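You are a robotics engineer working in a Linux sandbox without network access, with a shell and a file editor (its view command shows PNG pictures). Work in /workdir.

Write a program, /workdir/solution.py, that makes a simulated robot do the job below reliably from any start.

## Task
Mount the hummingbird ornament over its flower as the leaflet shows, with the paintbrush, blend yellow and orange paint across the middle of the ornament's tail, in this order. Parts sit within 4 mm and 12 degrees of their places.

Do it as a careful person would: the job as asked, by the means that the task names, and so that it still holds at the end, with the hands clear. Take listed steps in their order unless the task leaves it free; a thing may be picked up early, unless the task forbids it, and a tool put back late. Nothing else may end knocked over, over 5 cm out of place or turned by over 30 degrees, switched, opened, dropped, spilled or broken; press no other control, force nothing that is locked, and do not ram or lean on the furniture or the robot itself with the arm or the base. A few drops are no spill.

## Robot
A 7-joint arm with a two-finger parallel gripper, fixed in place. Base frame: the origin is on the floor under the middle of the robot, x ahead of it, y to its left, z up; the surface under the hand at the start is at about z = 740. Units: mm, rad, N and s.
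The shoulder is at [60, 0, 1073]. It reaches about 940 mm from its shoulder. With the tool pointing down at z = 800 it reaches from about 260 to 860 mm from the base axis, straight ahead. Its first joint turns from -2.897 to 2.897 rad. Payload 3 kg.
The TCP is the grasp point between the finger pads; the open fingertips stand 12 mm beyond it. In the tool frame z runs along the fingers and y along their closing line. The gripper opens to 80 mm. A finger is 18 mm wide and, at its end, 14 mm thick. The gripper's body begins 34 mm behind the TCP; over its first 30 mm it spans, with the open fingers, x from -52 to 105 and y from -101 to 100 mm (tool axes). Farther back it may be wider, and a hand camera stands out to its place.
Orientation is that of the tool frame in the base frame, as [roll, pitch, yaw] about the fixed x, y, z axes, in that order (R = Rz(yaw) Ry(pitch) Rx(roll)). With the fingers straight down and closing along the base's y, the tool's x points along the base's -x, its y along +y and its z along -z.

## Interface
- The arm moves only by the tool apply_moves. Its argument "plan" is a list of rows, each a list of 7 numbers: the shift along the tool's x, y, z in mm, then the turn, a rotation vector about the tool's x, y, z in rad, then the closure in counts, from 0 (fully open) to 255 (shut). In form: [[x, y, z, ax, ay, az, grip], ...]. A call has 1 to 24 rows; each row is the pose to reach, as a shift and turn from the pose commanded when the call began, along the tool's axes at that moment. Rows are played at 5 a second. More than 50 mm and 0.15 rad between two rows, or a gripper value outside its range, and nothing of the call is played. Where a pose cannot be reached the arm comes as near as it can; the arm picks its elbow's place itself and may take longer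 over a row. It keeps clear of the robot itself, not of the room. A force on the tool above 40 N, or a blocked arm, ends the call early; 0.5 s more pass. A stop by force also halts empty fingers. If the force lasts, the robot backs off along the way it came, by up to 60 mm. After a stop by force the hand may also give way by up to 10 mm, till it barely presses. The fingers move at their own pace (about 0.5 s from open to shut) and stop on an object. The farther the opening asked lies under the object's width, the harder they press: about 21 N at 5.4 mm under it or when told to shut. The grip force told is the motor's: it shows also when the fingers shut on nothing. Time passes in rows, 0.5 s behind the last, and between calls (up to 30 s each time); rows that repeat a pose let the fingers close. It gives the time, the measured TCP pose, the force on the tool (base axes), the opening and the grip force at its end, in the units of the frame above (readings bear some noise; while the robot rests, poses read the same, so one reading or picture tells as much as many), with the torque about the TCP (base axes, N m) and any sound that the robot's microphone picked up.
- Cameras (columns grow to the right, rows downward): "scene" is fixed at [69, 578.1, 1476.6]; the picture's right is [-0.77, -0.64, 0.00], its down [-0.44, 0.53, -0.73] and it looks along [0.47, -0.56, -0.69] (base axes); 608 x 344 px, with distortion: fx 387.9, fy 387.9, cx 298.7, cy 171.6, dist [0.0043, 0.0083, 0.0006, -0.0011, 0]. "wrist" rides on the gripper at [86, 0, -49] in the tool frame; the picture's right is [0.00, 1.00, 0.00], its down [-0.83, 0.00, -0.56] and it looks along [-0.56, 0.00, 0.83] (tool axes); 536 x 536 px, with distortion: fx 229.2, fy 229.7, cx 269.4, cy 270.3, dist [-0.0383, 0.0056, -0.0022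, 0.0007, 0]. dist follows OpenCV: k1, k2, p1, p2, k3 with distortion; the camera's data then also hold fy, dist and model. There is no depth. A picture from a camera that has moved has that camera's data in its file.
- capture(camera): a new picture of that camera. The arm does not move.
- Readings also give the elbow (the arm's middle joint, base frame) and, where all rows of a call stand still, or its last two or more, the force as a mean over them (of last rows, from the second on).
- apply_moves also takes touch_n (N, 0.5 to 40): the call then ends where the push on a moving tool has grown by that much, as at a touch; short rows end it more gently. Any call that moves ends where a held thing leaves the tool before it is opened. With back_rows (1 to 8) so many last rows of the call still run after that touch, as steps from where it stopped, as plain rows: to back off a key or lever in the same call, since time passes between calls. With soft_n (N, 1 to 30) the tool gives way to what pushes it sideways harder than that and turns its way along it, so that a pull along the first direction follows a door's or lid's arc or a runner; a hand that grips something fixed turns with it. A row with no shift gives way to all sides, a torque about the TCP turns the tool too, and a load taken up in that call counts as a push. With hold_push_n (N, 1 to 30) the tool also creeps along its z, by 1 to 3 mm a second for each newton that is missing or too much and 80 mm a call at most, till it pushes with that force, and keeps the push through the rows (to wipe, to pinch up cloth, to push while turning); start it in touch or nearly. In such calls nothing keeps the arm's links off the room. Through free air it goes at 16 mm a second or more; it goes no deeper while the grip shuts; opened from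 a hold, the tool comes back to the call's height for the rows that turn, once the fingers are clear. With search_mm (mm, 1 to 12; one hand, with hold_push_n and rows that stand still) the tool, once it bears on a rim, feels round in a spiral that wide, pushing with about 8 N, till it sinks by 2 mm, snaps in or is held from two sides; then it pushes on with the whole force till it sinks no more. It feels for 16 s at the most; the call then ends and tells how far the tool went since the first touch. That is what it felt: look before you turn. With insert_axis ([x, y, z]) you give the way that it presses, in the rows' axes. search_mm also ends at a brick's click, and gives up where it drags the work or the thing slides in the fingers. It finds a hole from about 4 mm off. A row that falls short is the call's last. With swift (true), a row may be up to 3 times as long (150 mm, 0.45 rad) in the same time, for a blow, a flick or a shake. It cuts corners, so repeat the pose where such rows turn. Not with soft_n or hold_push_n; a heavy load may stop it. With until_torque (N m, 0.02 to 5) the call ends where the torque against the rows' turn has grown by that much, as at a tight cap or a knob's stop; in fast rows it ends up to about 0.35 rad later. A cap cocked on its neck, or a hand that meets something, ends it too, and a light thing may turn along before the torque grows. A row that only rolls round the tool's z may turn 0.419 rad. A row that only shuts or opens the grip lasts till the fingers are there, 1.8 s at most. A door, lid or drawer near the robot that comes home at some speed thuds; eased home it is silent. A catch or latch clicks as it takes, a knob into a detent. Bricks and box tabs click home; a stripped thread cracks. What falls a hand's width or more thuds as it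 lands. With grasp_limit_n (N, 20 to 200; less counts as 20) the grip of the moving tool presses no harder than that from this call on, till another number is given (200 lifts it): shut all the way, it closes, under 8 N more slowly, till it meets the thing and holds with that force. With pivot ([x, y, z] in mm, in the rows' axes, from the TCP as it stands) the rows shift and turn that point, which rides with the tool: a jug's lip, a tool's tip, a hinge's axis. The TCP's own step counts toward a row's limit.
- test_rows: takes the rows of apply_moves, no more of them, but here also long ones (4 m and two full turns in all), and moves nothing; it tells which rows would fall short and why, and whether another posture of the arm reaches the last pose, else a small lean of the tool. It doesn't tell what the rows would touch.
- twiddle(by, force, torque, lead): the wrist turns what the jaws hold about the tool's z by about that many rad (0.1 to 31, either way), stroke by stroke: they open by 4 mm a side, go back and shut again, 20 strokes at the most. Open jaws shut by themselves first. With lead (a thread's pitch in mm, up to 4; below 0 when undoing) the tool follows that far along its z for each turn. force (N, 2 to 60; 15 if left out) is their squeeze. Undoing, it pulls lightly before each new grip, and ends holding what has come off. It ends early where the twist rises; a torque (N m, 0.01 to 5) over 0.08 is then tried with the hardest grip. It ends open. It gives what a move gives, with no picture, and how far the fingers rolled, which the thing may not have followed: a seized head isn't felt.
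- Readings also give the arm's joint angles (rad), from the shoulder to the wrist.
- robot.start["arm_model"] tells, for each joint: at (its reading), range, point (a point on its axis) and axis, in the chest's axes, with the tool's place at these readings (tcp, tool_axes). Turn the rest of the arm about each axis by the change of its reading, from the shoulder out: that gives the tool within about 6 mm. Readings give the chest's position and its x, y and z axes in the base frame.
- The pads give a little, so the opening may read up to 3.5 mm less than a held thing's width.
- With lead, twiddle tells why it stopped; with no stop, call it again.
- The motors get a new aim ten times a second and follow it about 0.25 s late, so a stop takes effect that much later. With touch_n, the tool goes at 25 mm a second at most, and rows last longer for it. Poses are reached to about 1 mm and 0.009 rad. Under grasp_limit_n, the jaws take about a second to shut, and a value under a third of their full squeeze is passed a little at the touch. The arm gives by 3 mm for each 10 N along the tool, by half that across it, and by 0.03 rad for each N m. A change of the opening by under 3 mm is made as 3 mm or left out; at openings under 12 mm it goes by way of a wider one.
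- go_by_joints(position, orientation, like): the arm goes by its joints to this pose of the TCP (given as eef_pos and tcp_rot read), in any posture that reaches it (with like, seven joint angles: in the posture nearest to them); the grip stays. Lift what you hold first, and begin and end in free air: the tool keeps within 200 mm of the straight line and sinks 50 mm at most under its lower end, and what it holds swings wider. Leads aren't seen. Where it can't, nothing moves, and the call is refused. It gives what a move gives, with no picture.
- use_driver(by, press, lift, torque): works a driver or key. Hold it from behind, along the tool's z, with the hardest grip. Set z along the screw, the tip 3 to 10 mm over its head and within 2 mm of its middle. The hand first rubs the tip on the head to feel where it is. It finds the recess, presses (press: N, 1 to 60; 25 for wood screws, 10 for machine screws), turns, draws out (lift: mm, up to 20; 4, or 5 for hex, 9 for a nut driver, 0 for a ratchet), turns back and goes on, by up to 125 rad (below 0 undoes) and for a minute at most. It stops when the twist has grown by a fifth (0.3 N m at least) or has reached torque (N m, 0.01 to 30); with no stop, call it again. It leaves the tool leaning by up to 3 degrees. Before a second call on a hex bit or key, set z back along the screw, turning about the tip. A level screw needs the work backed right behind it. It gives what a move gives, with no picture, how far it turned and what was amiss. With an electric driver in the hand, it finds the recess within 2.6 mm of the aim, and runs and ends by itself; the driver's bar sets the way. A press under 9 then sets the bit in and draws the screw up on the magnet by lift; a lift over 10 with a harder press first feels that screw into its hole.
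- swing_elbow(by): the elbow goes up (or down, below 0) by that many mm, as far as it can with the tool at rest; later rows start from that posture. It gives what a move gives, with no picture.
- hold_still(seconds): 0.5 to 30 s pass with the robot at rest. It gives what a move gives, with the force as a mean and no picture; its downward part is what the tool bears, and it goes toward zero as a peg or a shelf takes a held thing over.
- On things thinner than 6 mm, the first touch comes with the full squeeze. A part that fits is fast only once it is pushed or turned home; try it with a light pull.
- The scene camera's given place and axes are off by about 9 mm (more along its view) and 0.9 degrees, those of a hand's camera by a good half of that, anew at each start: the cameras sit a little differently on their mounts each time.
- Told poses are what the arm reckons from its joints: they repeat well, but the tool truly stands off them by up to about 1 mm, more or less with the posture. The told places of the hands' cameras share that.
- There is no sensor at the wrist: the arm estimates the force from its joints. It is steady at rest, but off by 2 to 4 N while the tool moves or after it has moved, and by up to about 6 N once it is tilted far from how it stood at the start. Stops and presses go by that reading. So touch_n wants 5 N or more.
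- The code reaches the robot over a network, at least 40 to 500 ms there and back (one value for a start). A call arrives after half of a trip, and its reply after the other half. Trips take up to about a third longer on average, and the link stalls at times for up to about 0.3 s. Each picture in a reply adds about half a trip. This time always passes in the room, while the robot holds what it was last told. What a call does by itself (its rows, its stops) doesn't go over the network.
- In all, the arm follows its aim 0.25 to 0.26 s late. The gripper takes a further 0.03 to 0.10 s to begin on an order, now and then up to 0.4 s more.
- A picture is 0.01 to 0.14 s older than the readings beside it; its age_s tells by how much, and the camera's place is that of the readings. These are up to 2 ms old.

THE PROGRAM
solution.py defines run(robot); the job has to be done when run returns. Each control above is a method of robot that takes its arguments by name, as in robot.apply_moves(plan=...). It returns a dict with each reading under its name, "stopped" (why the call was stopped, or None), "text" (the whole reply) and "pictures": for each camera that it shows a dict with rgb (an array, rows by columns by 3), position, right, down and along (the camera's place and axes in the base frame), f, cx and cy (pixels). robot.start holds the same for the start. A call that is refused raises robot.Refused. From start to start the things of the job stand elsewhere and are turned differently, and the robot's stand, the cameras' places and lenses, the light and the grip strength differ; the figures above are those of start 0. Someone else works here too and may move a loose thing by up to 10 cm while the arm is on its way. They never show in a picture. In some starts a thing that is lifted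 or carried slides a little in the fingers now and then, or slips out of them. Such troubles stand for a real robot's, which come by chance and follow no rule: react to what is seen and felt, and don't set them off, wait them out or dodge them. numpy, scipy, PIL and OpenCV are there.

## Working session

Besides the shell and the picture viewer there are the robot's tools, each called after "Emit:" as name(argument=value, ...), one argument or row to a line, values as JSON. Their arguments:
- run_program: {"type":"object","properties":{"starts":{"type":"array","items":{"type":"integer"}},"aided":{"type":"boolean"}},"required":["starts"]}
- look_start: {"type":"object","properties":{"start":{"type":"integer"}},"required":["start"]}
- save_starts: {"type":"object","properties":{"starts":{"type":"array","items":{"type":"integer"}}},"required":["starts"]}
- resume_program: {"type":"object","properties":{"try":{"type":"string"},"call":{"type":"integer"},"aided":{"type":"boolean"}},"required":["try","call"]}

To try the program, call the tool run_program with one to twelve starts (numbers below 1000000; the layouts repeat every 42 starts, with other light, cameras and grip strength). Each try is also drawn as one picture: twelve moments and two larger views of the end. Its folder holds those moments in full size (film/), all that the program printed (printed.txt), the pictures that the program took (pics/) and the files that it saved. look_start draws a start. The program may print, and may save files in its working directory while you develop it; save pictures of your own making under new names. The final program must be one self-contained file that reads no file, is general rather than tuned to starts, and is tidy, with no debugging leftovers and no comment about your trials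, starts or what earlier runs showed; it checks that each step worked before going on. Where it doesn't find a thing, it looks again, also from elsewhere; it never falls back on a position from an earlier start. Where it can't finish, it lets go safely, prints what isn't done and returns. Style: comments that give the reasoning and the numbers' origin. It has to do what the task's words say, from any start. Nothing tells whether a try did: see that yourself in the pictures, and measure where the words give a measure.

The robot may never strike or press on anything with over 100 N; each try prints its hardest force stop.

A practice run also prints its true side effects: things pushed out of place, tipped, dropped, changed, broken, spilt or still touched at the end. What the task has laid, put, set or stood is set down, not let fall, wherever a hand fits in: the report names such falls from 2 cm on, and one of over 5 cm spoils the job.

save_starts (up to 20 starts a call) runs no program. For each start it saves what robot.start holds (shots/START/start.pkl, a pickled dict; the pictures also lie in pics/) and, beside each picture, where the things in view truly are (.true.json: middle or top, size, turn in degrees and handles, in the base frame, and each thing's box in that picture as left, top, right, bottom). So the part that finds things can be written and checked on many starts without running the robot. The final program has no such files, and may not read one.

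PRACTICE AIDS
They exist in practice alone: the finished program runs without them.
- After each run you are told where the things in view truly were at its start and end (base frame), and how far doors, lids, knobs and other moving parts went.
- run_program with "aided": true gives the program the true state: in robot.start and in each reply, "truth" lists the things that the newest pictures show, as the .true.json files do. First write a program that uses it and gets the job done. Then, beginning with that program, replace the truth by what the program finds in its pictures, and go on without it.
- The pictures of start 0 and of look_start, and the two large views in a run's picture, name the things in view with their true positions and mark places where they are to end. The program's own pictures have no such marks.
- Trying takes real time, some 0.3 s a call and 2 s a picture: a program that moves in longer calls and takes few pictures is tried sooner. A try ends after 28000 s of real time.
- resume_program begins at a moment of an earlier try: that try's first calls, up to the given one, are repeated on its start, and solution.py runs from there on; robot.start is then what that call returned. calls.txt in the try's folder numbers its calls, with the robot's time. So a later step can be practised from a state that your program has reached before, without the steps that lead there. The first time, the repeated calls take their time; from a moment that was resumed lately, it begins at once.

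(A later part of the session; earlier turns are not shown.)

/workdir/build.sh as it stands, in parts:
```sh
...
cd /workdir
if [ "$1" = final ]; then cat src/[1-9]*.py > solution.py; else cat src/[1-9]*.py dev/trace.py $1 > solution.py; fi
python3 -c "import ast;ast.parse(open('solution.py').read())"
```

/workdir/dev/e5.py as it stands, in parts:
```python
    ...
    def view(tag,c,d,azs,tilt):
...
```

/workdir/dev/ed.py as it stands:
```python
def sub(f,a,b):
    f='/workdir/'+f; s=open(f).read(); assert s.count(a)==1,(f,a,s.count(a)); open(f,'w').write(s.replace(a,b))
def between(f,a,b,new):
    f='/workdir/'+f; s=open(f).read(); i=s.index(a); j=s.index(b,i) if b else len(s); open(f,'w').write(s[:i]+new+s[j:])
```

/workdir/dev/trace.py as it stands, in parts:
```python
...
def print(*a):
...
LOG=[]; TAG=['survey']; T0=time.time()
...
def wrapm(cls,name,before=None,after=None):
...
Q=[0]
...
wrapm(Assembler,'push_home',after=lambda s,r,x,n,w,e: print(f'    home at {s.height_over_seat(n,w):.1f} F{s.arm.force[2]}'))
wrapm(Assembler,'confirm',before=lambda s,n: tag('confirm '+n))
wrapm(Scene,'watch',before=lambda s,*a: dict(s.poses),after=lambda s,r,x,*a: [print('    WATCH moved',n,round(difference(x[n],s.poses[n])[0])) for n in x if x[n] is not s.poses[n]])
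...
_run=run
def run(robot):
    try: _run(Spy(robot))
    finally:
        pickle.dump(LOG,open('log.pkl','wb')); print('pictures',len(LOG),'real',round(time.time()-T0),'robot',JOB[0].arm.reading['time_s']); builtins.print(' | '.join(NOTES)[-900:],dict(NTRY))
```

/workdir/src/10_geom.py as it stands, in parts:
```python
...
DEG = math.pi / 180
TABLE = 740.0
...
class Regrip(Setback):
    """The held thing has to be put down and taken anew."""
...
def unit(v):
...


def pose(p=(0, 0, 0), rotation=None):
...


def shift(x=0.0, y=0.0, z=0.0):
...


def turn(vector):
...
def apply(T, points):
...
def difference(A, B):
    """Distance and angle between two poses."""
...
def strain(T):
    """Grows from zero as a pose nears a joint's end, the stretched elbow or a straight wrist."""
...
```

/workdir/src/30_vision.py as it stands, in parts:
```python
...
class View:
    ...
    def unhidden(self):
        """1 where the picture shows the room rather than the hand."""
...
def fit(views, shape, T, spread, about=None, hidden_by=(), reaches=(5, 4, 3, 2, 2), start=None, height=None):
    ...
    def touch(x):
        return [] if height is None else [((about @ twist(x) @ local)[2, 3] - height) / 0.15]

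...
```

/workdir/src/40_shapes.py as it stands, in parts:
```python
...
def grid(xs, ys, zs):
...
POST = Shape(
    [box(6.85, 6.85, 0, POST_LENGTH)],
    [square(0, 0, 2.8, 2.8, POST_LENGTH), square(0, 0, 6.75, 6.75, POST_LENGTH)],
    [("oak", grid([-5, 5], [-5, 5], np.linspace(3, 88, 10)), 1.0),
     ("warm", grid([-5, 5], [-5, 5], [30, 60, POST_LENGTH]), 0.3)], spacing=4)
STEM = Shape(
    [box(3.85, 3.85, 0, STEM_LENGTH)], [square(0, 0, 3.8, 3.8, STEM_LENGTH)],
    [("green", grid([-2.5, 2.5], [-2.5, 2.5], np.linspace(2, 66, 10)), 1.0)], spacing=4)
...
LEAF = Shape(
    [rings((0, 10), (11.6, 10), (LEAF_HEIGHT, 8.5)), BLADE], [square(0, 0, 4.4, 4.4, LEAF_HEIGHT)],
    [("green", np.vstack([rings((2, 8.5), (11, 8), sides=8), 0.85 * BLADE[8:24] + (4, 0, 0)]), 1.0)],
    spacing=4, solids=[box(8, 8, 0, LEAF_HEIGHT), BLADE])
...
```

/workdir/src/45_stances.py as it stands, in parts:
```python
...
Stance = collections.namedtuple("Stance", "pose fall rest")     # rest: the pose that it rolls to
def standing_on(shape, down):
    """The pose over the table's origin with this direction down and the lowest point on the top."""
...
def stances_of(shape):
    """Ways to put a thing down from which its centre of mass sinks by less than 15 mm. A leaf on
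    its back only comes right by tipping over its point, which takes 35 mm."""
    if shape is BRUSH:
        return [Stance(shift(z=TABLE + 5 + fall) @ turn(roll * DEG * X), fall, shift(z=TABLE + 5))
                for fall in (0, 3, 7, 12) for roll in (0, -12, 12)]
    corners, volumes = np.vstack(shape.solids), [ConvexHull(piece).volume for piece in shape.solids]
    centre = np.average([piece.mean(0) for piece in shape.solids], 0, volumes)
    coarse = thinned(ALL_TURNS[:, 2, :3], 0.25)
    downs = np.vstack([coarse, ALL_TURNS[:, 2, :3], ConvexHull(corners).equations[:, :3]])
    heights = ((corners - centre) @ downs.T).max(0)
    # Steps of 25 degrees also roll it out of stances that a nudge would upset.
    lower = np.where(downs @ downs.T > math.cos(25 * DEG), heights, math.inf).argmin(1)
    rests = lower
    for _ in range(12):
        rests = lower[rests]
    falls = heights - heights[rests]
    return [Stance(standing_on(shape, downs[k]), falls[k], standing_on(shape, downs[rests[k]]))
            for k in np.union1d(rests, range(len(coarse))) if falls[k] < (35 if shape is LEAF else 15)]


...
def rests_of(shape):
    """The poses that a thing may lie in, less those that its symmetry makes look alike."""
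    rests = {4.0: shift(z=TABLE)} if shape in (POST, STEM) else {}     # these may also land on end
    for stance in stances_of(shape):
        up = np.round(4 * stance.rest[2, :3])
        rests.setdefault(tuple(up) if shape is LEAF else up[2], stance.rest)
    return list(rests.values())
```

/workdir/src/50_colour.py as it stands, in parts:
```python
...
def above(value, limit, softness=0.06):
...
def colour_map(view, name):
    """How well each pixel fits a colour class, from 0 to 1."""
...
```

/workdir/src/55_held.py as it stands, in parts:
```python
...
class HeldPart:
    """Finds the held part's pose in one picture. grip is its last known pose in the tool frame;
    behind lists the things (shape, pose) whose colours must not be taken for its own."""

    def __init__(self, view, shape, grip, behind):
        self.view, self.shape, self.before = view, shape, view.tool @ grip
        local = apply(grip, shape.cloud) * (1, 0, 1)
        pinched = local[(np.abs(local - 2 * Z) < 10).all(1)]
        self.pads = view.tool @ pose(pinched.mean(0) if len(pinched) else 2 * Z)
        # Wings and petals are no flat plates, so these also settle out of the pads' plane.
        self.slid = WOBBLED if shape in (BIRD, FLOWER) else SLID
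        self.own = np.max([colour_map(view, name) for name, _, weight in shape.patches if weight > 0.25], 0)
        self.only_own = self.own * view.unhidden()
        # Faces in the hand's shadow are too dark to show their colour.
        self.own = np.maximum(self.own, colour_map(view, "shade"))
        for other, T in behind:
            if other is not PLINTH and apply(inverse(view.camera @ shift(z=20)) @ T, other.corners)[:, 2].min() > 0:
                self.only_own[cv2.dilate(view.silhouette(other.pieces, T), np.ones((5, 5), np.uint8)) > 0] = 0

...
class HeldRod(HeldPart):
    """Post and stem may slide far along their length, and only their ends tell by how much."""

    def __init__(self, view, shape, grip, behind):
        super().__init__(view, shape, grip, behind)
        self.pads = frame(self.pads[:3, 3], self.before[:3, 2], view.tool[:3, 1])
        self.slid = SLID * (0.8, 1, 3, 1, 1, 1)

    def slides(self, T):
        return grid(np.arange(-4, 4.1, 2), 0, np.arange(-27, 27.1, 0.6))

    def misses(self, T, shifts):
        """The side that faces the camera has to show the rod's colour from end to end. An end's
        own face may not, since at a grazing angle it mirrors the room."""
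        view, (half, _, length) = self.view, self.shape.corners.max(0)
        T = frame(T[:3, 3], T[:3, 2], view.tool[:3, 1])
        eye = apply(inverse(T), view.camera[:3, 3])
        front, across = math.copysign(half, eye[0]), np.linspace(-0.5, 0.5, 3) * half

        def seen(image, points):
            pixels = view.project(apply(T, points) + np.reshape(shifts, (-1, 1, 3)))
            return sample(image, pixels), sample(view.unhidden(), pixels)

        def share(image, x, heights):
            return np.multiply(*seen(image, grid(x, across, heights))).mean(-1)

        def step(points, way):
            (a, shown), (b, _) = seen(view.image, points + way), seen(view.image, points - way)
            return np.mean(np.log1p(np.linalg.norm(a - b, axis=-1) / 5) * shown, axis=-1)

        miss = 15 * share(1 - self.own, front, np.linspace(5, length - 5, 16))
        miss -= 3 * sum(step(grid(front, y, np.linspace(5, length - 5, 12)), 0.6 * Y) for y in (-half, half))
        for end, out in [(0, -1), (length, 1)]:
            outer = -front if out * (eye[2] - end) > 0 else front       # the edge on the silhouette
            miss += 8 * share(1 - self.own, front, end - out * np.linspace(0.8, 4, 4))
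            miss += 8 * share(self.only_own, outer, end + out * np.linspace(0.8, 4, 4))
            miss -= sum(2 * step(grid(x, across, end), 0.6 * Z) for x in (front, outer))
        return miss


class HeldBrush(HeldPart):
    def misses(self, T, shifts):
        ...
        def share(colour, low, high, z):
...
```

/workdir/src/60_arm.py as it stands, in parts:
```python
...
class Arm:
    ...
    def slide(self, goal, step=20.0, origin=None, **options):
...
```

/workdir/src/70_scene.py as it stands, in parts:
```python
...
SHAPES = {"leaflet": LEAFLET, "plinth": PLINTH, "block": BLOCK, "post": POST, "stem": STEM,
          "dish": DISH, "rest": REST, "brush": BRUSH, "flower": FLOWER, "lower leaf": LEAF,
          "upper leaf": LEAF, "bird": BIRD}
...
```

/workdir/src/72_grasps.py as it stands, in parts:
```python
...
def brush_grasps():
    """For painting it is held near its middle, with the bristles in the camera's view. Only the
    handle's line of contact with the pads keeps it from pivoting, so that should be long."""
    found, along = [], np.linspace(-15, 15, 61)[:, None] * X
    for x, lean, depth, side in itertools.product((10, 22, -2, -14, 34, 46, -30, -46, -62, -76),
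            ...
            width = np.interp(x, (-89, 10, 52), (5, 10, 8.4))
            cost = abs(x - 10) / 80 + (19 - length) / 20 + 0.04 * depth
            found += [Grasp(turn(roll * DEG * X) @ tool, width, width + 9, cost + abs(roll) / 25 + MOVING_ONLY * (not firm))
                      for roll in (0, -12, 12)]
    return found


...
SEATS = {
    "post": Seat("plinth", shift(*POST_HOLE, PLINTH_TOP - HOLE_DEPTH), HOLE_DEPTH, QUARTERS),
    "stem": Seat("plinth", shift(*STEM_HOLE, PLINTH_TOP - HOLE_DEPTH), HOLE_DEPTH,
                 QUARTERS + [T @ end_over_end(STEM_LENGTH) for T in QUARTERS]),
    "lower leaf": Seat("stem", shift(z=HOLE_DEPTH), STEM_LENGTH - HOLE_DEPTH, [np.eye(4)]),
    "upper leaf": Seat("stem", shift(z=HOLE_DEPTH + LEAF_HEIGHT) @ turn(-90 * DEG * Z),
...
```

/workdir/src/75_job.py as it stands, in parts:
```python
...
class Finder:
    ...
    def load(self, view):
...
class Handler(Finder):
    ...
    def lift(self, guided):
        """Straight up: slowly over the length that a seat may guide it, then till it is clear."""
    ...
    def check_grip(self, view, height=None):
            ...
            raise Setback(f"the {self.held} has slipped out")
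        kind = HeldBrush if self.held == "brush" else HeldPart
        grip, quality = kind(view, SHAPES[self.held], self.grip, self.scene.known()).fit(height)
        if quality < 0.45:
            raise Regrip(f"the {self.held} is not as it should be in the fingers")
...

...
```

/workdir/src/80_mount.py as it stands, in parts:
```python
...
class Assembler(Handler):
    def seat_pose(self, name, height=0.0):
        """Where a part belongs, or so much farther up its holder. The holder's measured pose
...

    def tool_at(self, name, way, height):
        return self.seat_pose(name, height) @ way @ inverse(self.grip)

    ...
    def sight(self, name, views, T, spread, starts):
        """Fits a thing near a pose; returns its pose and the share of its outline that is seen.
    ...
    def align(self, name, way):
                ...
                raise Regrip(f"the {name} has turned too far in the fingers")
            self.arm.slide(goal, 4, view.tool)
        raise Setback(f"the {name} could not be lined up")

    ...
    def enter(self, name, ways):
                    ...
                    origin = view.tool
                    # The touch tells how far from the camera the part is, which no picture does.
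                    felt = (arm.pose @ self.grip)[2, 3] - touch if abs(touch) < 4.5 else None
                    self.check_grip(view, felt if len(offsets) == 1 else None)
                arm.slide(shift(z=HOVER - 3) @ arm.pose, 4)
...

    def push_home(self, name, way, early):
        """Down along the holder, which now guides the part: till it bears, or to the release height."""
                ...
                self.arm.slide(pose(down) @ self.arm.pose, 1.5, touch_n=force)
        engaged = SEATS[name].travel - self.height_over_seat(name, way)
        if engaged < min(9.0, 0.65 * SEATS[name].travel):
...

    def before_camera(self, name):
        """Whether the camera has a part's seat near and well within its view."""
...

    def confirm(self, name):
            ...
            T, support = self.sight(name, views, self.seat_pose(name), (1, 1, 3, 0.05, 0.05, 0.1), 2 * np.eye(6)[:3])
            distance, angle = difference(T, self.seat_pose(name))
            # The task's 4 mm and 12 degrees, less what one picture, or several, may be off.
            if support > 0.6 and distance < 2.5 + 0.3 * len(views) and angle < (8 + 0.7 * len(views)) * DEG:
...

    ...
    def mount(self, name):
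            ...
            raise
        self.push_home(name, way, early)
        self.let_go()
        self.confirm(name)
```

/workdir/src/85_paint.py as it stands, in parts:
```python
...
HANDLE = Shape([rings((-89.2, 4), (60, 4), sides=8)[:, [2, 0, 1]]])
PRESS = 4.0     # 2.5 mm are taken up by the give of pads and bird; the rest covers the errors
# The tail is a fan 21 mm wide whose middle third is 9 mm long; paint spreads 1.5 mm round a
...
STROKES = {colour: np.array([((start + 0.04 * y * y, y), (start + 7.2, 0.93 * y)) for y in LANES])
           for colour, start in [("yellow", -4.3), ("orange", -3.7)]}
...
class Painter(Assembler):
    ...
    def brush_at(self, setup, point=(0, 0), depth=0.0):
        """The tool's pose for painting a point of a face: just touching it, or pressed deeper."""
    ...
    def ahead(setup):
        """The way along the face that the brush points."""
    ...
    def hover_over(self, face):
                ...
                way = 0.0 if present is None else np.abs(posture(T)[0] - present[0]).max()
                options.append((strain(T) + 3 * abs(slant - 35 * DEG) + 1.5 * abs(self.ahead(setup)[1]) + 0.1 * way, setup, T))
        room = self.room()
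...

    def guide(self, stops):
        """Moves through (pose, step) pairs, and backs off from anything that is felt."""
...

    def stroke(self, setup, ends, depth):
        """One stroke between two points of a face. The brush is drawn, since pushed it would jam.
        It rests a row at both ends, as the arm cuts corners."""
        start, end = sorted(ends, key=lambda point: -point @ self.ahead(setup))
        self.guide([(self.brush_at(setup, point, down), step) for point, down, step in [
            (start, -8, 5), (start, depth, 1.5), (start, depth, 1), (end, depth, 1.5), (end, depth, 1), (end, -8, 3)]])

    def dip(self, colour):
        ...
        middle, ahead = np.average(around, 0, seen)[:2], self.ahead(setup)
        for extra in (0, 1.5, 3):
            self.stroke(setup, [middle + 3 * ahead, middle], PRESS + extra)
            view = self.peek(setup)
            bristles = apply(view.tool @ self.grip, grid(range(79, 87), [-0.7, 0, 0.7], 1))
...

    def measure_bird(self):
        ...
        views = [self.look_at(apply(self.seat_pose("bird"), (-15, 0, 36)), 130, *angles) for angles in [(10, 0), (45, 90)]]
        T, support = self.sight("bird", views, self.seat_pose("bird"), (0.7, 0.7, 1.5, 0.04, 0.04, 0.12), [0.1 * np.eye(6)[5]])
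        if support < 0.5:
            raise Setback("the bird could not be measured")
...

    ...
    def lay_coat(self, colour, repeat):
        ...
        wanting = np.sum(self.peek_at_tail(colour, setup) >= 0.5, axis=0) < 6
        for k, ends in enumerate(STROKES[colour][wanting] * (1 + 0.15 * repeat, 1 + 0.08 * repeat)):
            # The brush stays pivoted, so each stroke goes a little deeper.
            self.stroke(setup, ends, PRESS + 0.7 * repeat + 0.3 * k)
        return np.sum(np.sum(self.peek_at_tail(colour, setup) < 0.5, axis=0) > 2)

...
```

View /workdir/dev/a.png

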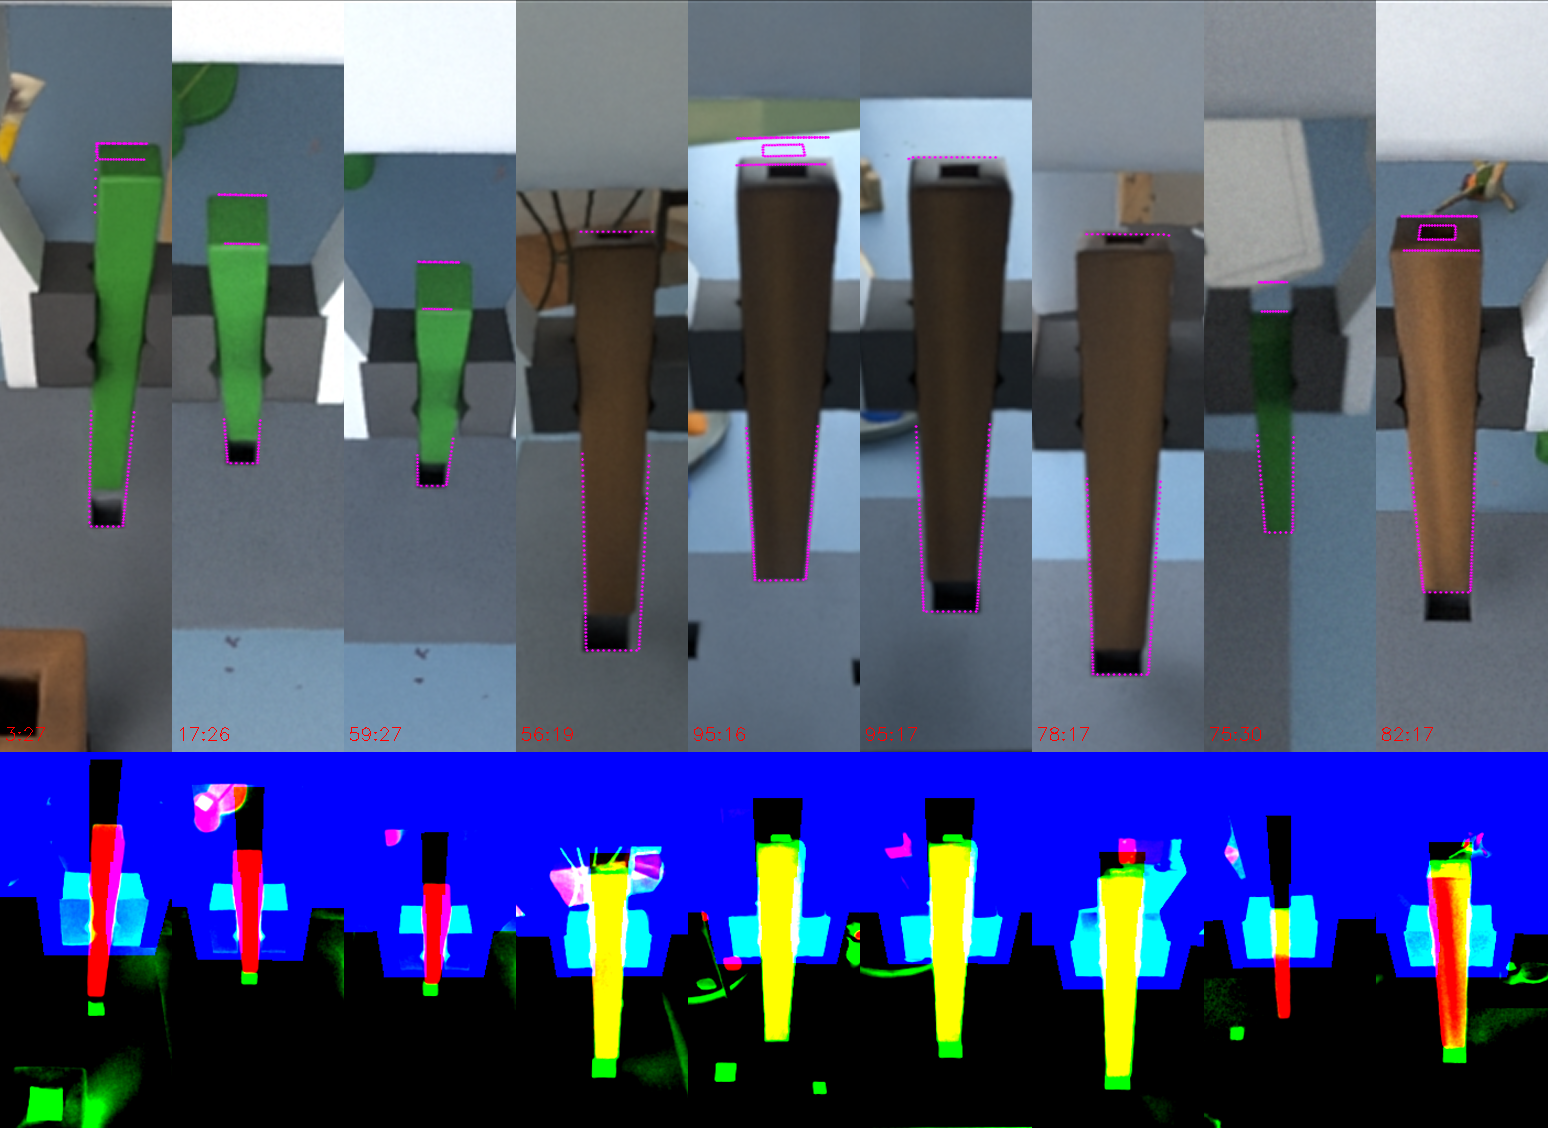

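```bash
cd /workdir && python3 - <<'E'
exec(open('dev/ed.py').read())
f='src/55_held.py'
sub(f,'''        self.own = np.max([colour_map(view, name) for name, _, weight in shape.patches if weight > 0.25], 0)
        self.only_own = self.own * view.unhidden()
        # Faces in the hand's shadow are too dark to show their colour.
        self.own = np.maximum(self.own, colour_map(view, "shade"))
''','''        self.hue = np.max([colour_map(view, name) for name, _, weight in shape.patches if weight > 0.25], 0)
        self.only_own = self.hue * view.unhidden()
        # Faces in the hand's shadow may be too dark to show their colour.
        self.own = np.maximum(self.hue, colour_map(view, "shade"))
''')
between(f,'        miss = 15 * share(1 - self.own','        return miss\n\n\nclass HeldBrush','''        miss = 15 * share(1 - self.hue, front, np.linspace(5, length - 5, 16))
        miss -= 3 * sum(step(grid(front, y, np.linspace(5, length - 5, 12)), 0.6 * Y) for y in (-half, half))
        for end, out in [(0, -1), (length, 1)]:
            facing = out * unit(eye - end * Z)[2]
            outer = -front if facing > 0 else front     # the edge on the silhouette
            miss += 12 * share(1 - self.hue, front, end - out * np.linspace(0.8, 4, 4))
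            miss += 12 * share(self.only_own, outer, end + out * np.linspace(0.8, 4, 4))
            miss += 12 * above(facing, 0.4, 0.05) * share(1 - self.own, np.linspace(-0.7, 0.7, 4) * half, end)
            miss -= sum(2 * step(grid(x, across, end), 0.6 * Z) for x in (front, outer))
''')
E
cat > dev/r2s.sh <<'E'
(python3 dev/r2.py p 0 > dev/o0.txt & python3 dev/r2.py p 1 > dev/o1.txt; wait)
python3 - <<'F'
import re,numpy as np
rows=sorted(open('dev/o0.txt').read().splitlines()+open('dev/o1.txt').read().splitlines()); n=0; E=[];Tp=[];Q=[]
for r in rows:
    p=r.split('|'); a=re.findall(r'-?\d+\.\d*',p[0].split('new')[1]); q,dx,dz,rot=map(float,a[:4]); tips=[list(map(float,re.findall(r'-?\d+\.\d*',x))) for x in p[1:]]
    E.append((dx,dz,rot)); Tp+=tips; Q.append(q)
    if abs(dx)>1.5 or abs(dz)>1.5 or abs(rot)>2 or q<0.88 or any(abs(t[1])>2 or abs(t[2])>2.5 for t in tips): print(r[5:175]); n+=1
print(n,len(rows),np.percentile(np.abs(E),[50,90],axis=0).round(1),np.percentile(np.abs(Tp),[50,90],axis=0).round(1),np.percentile(Q,[0,5,50]))
F
E
sh dev/r2s.sh
```

```text
tart30 58 post prior[-1.4 -0.8] new q0.97  -0.1  0.0 -0.2 e[-1.6 -0.7] tilt 0/179 |   8 q0.95 tip  1.7 -3.4  3.7 |  16 q0.95 tip  1.8 -3.6  3.9
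tart17 17 post prior[-0.7  1.6] new q0.95  -1.7 -0.6  0.0 e[-2.5  0.9] tilt 0/1 |  14 q0.95 tip -0.0  0.0  0.0 |   4 q0.95 tip -0.1  0.0  0.0
tart17 26 stem prior[-0.5 -0.1] new q0.87  -0.1  0.0  0.0 e[-0.6 -0.1] tilt 0/0 |  13 q0.99 tip -2.6  2.1  1.6 |   5 q0.98 tip -2.3  2.0  1.5
tart17 27 stem prior[0.7 0.1] new q0.89  -0.1  0.1  0.1 e[0.6 0.1] tilt 0/0 |  13 q0.98 tip -2.6  2.1  1.6 |   5 q0.99 tip -2.3  2.0  1.5
tart6 27 stem prior[ 0.2 -0.3] new q0.97  -0.3 -0.2  0.5 e[ 0.  -0.5] tilt 0/0 |  13 q0.89 tip  3.5 -3.9  2.6 |  -3 q0.97 tip -0.7  0.7  0.6
tart44 28 stem prior[-0.7 -0.1] new q1.00  -0.5 -0.5  0.3 e[-1.2 -0.6] tilt 1/1 |  11 q1.00 tip -2.1  2.5  3.7 |   2 q1.00 tip -0.5  0.4  1.1
tart59 28 stem prior[-0.6 -1.4] new q0.96   0.3  1.2 -0.4 e[-0.4 -0.3] tilt 0/0 |  -6 q1.00 tip -1.5  1.4  0.8 |  -5 q0.99 tip -3.2  2.6  1.2
tart56 20 post prior[ 0.5 -0. ] new q0.95  -1.7 -2.4  3.5 e[ 0.2 -2.7] tilt 5/2 |  -0 q0.96 tip  1.0 -1.3  2.3 |   2 q0.96 tip -0.0  0.0 -0.1
tart73 17 post prior[0.7 0.3] new q0.99  -0.2 -0.3 -0.2 e[0.4 0. ] tilt 0/1 |  -8 q0.99 tip  0.0 -0.0  0.1 |  14 q0.86 tip  5.2 -7.8 11.4
tart75 30 stem prior[  3.7 -18.7] new q0.97  -3.3 18.4 -1.5 e[ 0.1 -0.4] tilt 2/0 |  -5 q0.97 tip -0.3  0.3  0.2 |  -3 q0.97 tip -0.3  0.4  0.2
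tart75 31 stem prior[  4.1 -19.1] new q0.99  -3.4 18.6 -0.5 e[ 0.5 -0.6] tilt 12/11 |  17 q1.00 tip  0.7 -0.8 -0.6 |   9 q0.98 tip -1.4  1.6  1.1
tart75 32 stem prior[  3.3 -19.1] new q0.99  -3.1 18.5 -0.3 e[ 0.2 -0.6] tilt 12/11 |  17 q0.98 tip  0.8 -0.9 -0.5 |   9 q0.99 tip -1.3  1.5  1.1
tart78 16 post prior[-1.8 -0.4] new q0.91  -0.1 -0.5  1.2 e[-1.5 -0.9] tilt 3/2 |  -7 q0.85 tip -1.5  2.8 -2.5 |  -6 q0.90 tip  0.0 -0.2 -0.4
tart78 30 stem prior[-0.2 -0.4] new q0.88  -0.1  0.0  0.6 e[-0.2 -0.3] tilt 0/1 |  -7 q1.00 tip  4.7  1.0  3.8 |  -4 q0.96 tip -1.2  1.5  1.2
tart95 17 post prior[-1.5  1.7] new q0.84  -0.7  0.2  0.9 e[-1.8  1.8] tilt 3/2 |  16 q0.97 tip  0.2 -0.6  1.1 |  -5 q0.88 tip -0.3  1.1  4.1
tart95 18 post prior[-1.6  1.3] new q0.85  -0.7  0.2  0.9 e[-1.9  1.4] tilt 3/2 |   8 q0.98 tip  0.3 -0.6  1.1 |  13 q0.97 tip  0.3 -0.6  1.1
16 96 [[0.2 0.2 0.6]
 [0.9 1.  1.1]] [[1.  0.3 0.2 0.5]
 [1.  1.4 1.5 2.2]] [0.84 0.88 0.97]
```

```bash
cd /workdir && cat > dev/b2.py <<'E'
import sys,pickle,numpy as np,math
np.set_printoptions(precision=1,suppress=True,linewidth=200)
NOM={'oak post':(-35,5,49),'flower stem':(31,-8,38),'clay flower':(31,-8,75),'hummingbird ornament':(-27,7,109)}
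for run in sys.argv[1:]:
    L=pickle.load(open(f'/workdir/runs/{run}/log.pkl','rb')); t={}
    for l in L:
        leaves=[x for x in l['truth'] or [] if x['name']=='clay leaf']
        t.update({x['name']:x for x in l['truth'] or []})
        if len(leaves)==2: t['l1'],t['l2']=sorted(leaves,key=lambda x:x['centre'][2])
    P=t['slate plinth']; a=math.radians(P['yaw']); R=np.array([[math.cos(a),math.sin(a),0],[-math.sin(a),math.cos(a),0],[0,0,1]]); s=run[4:]
    for n,nom in list(NOM.items())+[('l1',(51,-8,26.5)),('l2',(31,-28,39.5))]:
        d=R@(np.array(t[n]['centre'])-P['centre'])+(0,0,10)-nom; s+=f" {n.split()[-1][:4]} {d} t{t[n]['tilt']}"
    print(s); del L
E
python3 dev/b2.py 027_start95 027_start56 027_start73 027_start74 027_start78 027_start82 025_start59 025_start44 023_start10 023_start6 023_start17
```

```text
start95 post [1.4 0.4 0. ] t3 stem [-0.2 -1.5  0. ] t3 flow [-0.5 -3.7  0. ] t3 orna [4.5 0.1 0. ] t3 l1 [ 0.6 -0.7 -0.5] t0 l2 [-0.3 -2.7 -1.5] t8
start56 post [ 1.1 -0.3  0. ] t0 stem [ 0.9 -1.3  0. ] t3 flow [ 1.1 -3.5  0. ] t3 orna [ 0.2 -0.5  0. ] t0 l1 [ 1.5 -0.9 -0.5] t0 l2 [ 0.4 -2.4 -1.5] t8
start73 post [0.3 0.6 0. ] t0 stem [ 0.8 -1.   0. ] t3 flow [ 0.3 -2.9  0. ] t3 orna [0.1 0.7 0. ] t0 l1 [ 1.4 -0.9 -0.5] t0 l2 [ 0.5 -2.5 -1.5] t8
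start74 post [ 0.1 -0.7  0. ] t0 stem [-0.3 -1.6  0. ] t3 flow [ 0.2 -3.8  0. ] t3 orna [-0.2 -0.2  0. ] t0 l1 [ 1.3 -1.1 -0.5] t0 l2 [ 0.4 -2.2 -1.5] t8
start78 post [ 0.3 -0.1  0. ] t0 stem [-0.  -1.4  0. ] t3 flow [ 0.8 -2.5  0. ] t3 orna [-0.3 -0.1  0. ] t0 l1 [ 0.4 -0.2 -0.5] t0 l2 [ 0.  -2.6 -1.5] t8
start82 post [-0.1  0.1  0. ] t0 stem [-0.3 -0.9  0. ] t3 flow [ 0.1 -3.1  0. ] t3 orna [-0.2 -0.2  0. ] t0 l1 [ 0.9 -0.5 -0.5] t0 l2 [ 0.2 -2.1 -1.5] t8
start59 post [-0.1  0.2  0. ] t0 stem [ 0.4 -0.7  0. ] t1 flow [-0.5 -1.2  0. ] t1 orna [ 0.3 -0.1  0. ] t0 l1 [ 1.5 -0.5 -0.5] t0 l2 [ 0.6 -1.8 -1.5] t5
start44 post [ 0.6 -0.5  0. ] t0 stem [ 0.5 -1.8  0. ] t3 flow [ 0.8 -4.   0. ] t3 orna [-0.5 -0.7  0. ] t0 l1 [ 2.  -0.7 -0.5] t0 l2 [ 0.6 -3.  -1.5] t8
start10 post [0.6 0.1 0. ] t0 stem [ 1.  -0.6  0. ] t3 flow [ 3.1 -1.2  0. ] t3 orna [-0.5 -0.7  0. ] t0 l1 [ 1.2 -0.1 -0.5] t0 l2 [ 1.7 -1.8 -1.5] t5
start6 post [ 0.5 -0.4  0. ] t0 stem [-0.  -1.5  0. ] t3 flow [-0.  -3.8  0. ] t3 orna [ 0.1 -0.6  0. ] t0 l1 [ 1.4 -0.9 -0.5] t0 l2 [ 0.6 -3.  -1.5] t8
start17 post [ 0.4 -0.7  0. ] t0 stem [ 0.4 -0.7  0. ] t1 flow [-185.6 -529.6  -60. ] t0 orna [  39.4 -387.2  -76. ] t0 l1 [ 1.5 -0.5 -0.5] t0 l2 [ 0.6 -1.8 -1.5] t6
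```

```bash
cd /workdir && cat > dev/b3.py <<'E'
import sys,pickle,numpy as np,math
np.set_printoptions(precision=1,suppress=True,linewidth=200)
for run in sys.argv[1:]:
    L=pickle.load(open(f'/workdir/runs/{run}/log.pkl','rb')); t={}; last=None; s=run[4:]
    for k,l in enumerate(L):
        leaves=[x for x in l['truth'] or [] if x['name']=='clay leaf']
        now={x['name']:x for x in l['truth'] or []}; t.update(now)
        if 'stem' not in l['mounted'] or 'flower stem' not in now: continue
        P=t['slate plinth']; a=math.radians(P['yaw']); R=np.array([[math.cos(a),math.sin(a),0],[-math.sin(a),math.cos(a),0],[0,0,1]])
        d=R@(np.array(t['flower stem']['centre'])-P['centre'])-(31,-8,28); tilt=t['flower stem']['tilt']; tilt=min(tilt,180-tilt)
        if tilt!=last: s+=f" | {k} {l['tag'].replace('insert','ins').replace('confirm','conf').replace(' leaf','')} t{tilt}"
        last=tilt
    print(s); del L
print([x for x in t.values() if x['name']=='clay flower'])
E
python3 dev/b3.py 027_start95 027_start56 027_start73 027_start74 027_start78 027_start82 025_start59 025_start44 023_start10 023_start6 023_start17; cat runs/027_start74/printed.txt | tail -5 | cut -c1-600; ls start0 start0/pics; cat start0/pics/000_scene.json | head -c 1500
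```

```text
start95 | 69 find lower t0 | 84 conf upper t2 | 125 paint yellow t3
start56 | 39 find lower t1 | 59 conf upper t2 | 75 conf bird t3
start73 | 32 find lower t0 | 47 conf upper t3 | 64 conf flower t2 | 78 conf bird t3
start74 | 40 find lower t0 | 55 conf upper t3
start78 | 32 find lower t0 | 56 conf upper t2 | 64 conf flower t3
start82 | 28 find lower t0 | 46 conf upper t2 | 82 paint yellow t3
start59 | 30 find lower t0 | 45 conf upper t1
start44 | 37 find lower t0 | 47 conf lower t2 | 55 conf upper t3 | 63 conf flower t2 | 78 conf bird t3
start10 | 58 find lower t0 | 76 conf upper t2 | 84 ins flower t3
start6 | 30 find lower t0 | 45 conf upper t1 | 54 ins flower t2 | 59 conf flower t1 | 64 find bird t2 | 72 conf bird t3
start17 | 29 find lower t0 | 44 conf upper t1
[{'name': 'clay flower', 'centre': [844.0, 327.0, 755.0], 'size': [43.0, 43.0, 30.0], 'yaw': -5.0, 'tilt': 0, 'foot_top_z': [740.0, 770.0]}]
PUT DOWN bird #182  | PUT DOWN brush #288  | The ornament is mounted and its tail painted. | pictures 110 real 1025 robot 783.3 {'post': 6, 'stem': 1, 'lower leaf': 1, 'upper leaf': 1, 'flower': 1, 'bird': 1, 'yellow': 1, 'orange': 2}
start0:
pics

start0/pics:
000_scene.json
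000_scene.png
000_wrist.json
000_wrist.png
{"position": [69.0, 578.1, 1476.6], "right": [-0.7674, -0.6411, 0.0], "down": [-0.4397, 0.5262, -0.7279], "along": [0.4667, -0.5586, -0.6857], "f": 387.9, "cx": 298.7, "cy": 171.6, "fy": 387.9, "dist": [0.0043, 0.0083, 0.0006, -0.0011, 0], "model": "radial", "age_s": 0.076}
```

```bash
cd /workdir && python3 - <<'E'
exec(open('dev/ed.py').read())
f='src/55_held.py'
sub(f,'''be taken for its own."""
''','''be taken for its own."""

    least_quality = 0.45
''')
sub(f,'''only their ends tell by how much."""
''','''only their ends tell by how much."""

    least_quality = 0.7
''')
f='src/30_vision.py'
sub(f,'- height) / 0.15]','- height) / 0.3]')
f='src/75_job.py'
sub(f,'''        kind = HeldBrush if self.held == "brush" else HeldPart
''','''        kind = {"brush": HeldBrush, "post": HeldRod, "stem": HeldRod}.get(self.held, HeldPart)
''')
sub(f,'if quality < 0.45:','if quality < kind.least_quality:')
f='src/45_stances.py'
sub(f,'''    return [Stance(standing_on(shape, downs[k]), falls[k], standing_on(shape, downs[rests[k]]))
            for k in np.union1d(rests, range(len(coarse))) if falls[k] < (35 if shape is LEAF else 15)]
''','''    stances = [Stance(standing_on(shape, downs[k]), falls[k], standing_on(shape, downs[rests[k]]))
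               for k in np.union1d(rests, range(len(coarse))) if falls[k] < (35 if shape is LEAF else 15)]
    if shape in (POST, STEM):       # on end they might topple, which is weighed like a fall
        stances += [Stance(standing_on(shape, down), 12.0, standing_on(shape, down)) for down in (-Z, Z)]
    return stances
''')
sub(f,'''    rests = {4.0: shift(z=TABLE)} if shape in (POST, STEM) else {}     # these may also land on end
''','''    rests = {}
''')
f='src/80_mount.py'
sub(f,'''    def tool_at(self''','''    def true_place(self, name):
        """Where a part belongs when post and stem stand straight."""
        return self.scene.poses[name] if name == "plinth" else self.true_place(SEATS[name].holder) @ SEATS[name].place

    def tool_at(self''')
sub(f,'''            self.arm.slide(goal, 4, view.tool)
''','''            if not self.arm.slide(goal, 4, view.tool, touch_n=9):
                self.lift(10)
                raise Regrip(f"the {name} met something over its seat")
''')
sub(f,'''                    # The touch tells how far from the camera the part is, which no picture does.
                    felt = (arm.pose @ self.grip)[2, 3] - touch if abs(touch) < 4.5 else None
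''','''                    # An early touch tells how far from the camera the part is, which no picture
                    # does. A late one may only mean that it has wedged in the mouth.
                    felt = (arm.pose @ self.grip)[2, 3] - touch if 1 < touch < 4.5 else None
''')
between(f,'        engaged = SEATS','    def before_camera','''
    def straighten(self, name):
        """Sets the holder upright by the part on its top, whose weight then helps to keep it so.
        The upper leaf pulls the stem to one side, so the flower is taken a little to the other."""
        holder = SEATS[name].holder
        step = (self.true_place(name) @ shift(y=1.2 * (name == "flower")))[:3, 3] - self.seat_pose(name)[:3, 3]
        self.arm.slide(pose(step * (1, 1, 0)) @ self.arm.pose, 0.8, touch_n=6)
        self.scene.poses[holder] = between(self.scene.poses[holder], self.true_place(holder), 0.5)

    def misplacement(self, name, T):
        """How far a part's middle is off its place, and by what angle. The stem's play in its
        hole is no fault of the parts on it."""
        off = apply(T, SHAPES[name].middle) - apply(self.true_place(name), SHAPES[name].middle)
        aside = max(0.0, math.hypot(*off[:2]) - {"flower": 2.0, "upper leaf": 1.2}.get(name, 0.0))
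        return math.hypot(aside, off[2]), difference(T, self.true_place(name))[1]

''')
sub(f,'''            distance, angle = difference(T, self.seat_pose(name))
''','''            distance, angle = self.misplacement(name, T)
''')
sub(f,'''        self.push_home(name, way, early)
''','''        self.push_home(name, way, early)
        if name in ("flower", "bird"):
            self.straighten(name)
''')
f='src/85_paint.py'
sub(f,'''options.append((strain(T) + 3 * abs(slant''','''options.append((2 * strain(T) + 3 * abs(slant''')
sub(f,'''    def stroke(self, setup, ends, depth):
        """One stroke between two points of a face. The brush is drawn, since pushed it would jam.
        It rests a row at both ends, as the arm cuts corners."""
        start, end = sorted(ends, key=lambda point: -point @ self.ahead(setup))
        self.guide([(self.brush_at(setup, point, down), step) for point, down, step in [
            (start, -8, 5), (start, depth, 1.5), (start, depth, 1), (end, depth, 1.5), (end, depth, 1), (end, -8, 3)]])
''','''    def stroke(self, setup, ends, depth, gain=0.0):
        """One stroke between two points of a face, going deeper by the gain. The brush is drawn,
        since pushed it would jam. It rests a row at both ends, as the arm cuts corners."""
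        start, end = sorted(ends, key=lambda point: -point @ self.ahead(setup))
        self.guide([(self.brush_at(setup, point, down), step) for point, down, step in [
            (start, -8, 5), (start, depth, 1.5), (start, depth, 1),
            (end, depth + gain, 1.5), (end, depth + gain, 1), (end, -8, 3)]])
''')
sub(f,'''        for extra in (0, 1.5, 3):
            self.stroke(setup, [middle + 3 * ahead, middle], PRESS + extra)
''','''        for depth in (2.5, 4, 6):
            self.stroke(setup, [middle + 3 * ahead, middle], depth)
''')
sub(f,'''        T, support = self.sight("bird", views, self.seat_pose("bird"), (0.7, 0.7, 1.5, 0.04, 0.04, 0.12), [0.1 * np.eye(6)[5]])
''','''        T, support = self.sight("bird", views, self.seat_pose("bird"), (1, 1, 1.5, 0.04, 0.04, 0.12),
                                np.diag([2.5, 2.5, 0, 0, 0, 0.1])[[0, 1, 5]])
''')
sub(f,'''        for k, ends in enumerate(STROKES[colour][wanting] * (1 + 0.15 * repeat, 1 + 0.08 * repeat)):
            # The brush stays pivoted, so each stroke goes a little deeper.
            self.stroke(setup, ends, PRESS + 0.7 * repeat + 0.3 * k)
''','''        gain = 0.45 + 0.35 * repeat     # the brush stays pivoted, so it only bears while going deeper
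        for k, ends in enumerate(STROKES[colour][wanting] * (1 + 0.15 * repeat, 1 + 0.08 * repeat)):
            self.stroke(setup, ends, PRESS + gain * k, gain)
''')
sub(f,'''PRESS = 4.0     # 2.5 mm are taken up''','''PRESS = 3.6     # up to 2.5 mm are taken up''')
f='src/72_grasps.py'
sub(f,'''cost = abs(x - 10) / 80 + (19 - length) / 20 + 0.04 * depth
''','''cost = abs(x - 10) / 80 + (19 - length) / 20 + 0.04 * depth + abs(lean - 20) / 80
''')
sub(f,'''keeps it from pivoting, so that should be long."""''','''keeps it from pivoting, so that should be long.
    It pivots towards the camera, so it had better lean away from it at first."""''')
f='dev/trace.py'
sub(f,'''wrapm(Assembler,'confirm',''','''wrapm(Assembler,'straighten',before=lambda s,n: s.arm.pose,after=lambda s,r,x,n: print('    straightened',((s.arm.pose-x)[:3,3]@s.scene.poses['plinth'][:3,:3]).round(1).tolist()))
wrapm(Assembler,'misplacement',after=lambda s,r,x,n,T: print(f'      off {r[0]:.1f} {r[1]/DEG:.1f}'))
wrapm(Assembler,'confirm',''')
sub(f,'''def run(robot):
    try: _run''','''def final():
    t={}
    for l in LOG:
        leaves=[x for x in l['truth'] or [] if x['name']=='clay leaf']
        t.update({x['name']:x for x in l['truth'] or []})
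        if len(leaves)==2: t['l1'],t['l2']=sorted(leaves,key=lambda x:x['centre'][2])
    if 'l1' not in t: return ''
    P=t['slate plinth']; R=turn(-P['yaw']*DEG*Z); s='FINAL'
    for n,nom in {'clay flower':(31,-8,75),'hummingbird ornament':(-27,7,109),'l2':(31,-28,39.5)}.items():
        d=apply(R,np.array(t[n]['centre'])-P['centre'])+(0,0,10)-nom; s+=f" {n.split()[-1][:4]} {np.linalg.norm(d):.1f} t{t[n]['tilt']}"
    return s
def run(robot):
    try: _run''')
sub(f,"[-900:],dict(NTRY))","[-900:],dict(NTRY),final())")
E
./build.sh && python3 - <<'E'
exec(open('/workdir/dev/ld.py').read())
for s in (POST,STEM): print([(round(x.fall,1),x.rest[2,:3].round(1).tolist()) for x in stances_of(s)][-3:],len(rests_of(s)),stances_of(s)[-1].pose)
E
```

```text
[(np.float64(0.0), [0.0, 1.0, 0.0]), (12.0, [0.0, 0.0, 1.0]), (12.0, [-0.0, -0.0, -1.0])] 3 [[ -1.  -0.  -0.   0.]
 [  0.   1.   0.   0.]
 [ -0.  -0.  -1. 830.]
 [  0.   0.   0.   1.]]
[(np.float64(0.0), [0.0, 1.0, 0.0]), (12.0, [0.0, 0.0, 1.0]), (12.0, [-0.0, -0.0, -1.0])] 3 [[ -1.  -0.  -0.   0.]
 [  0.   1.   0.   0.]
 [ -0.  -0.  -1. 808.]
 [  0.   0.   0.   1.]]
```

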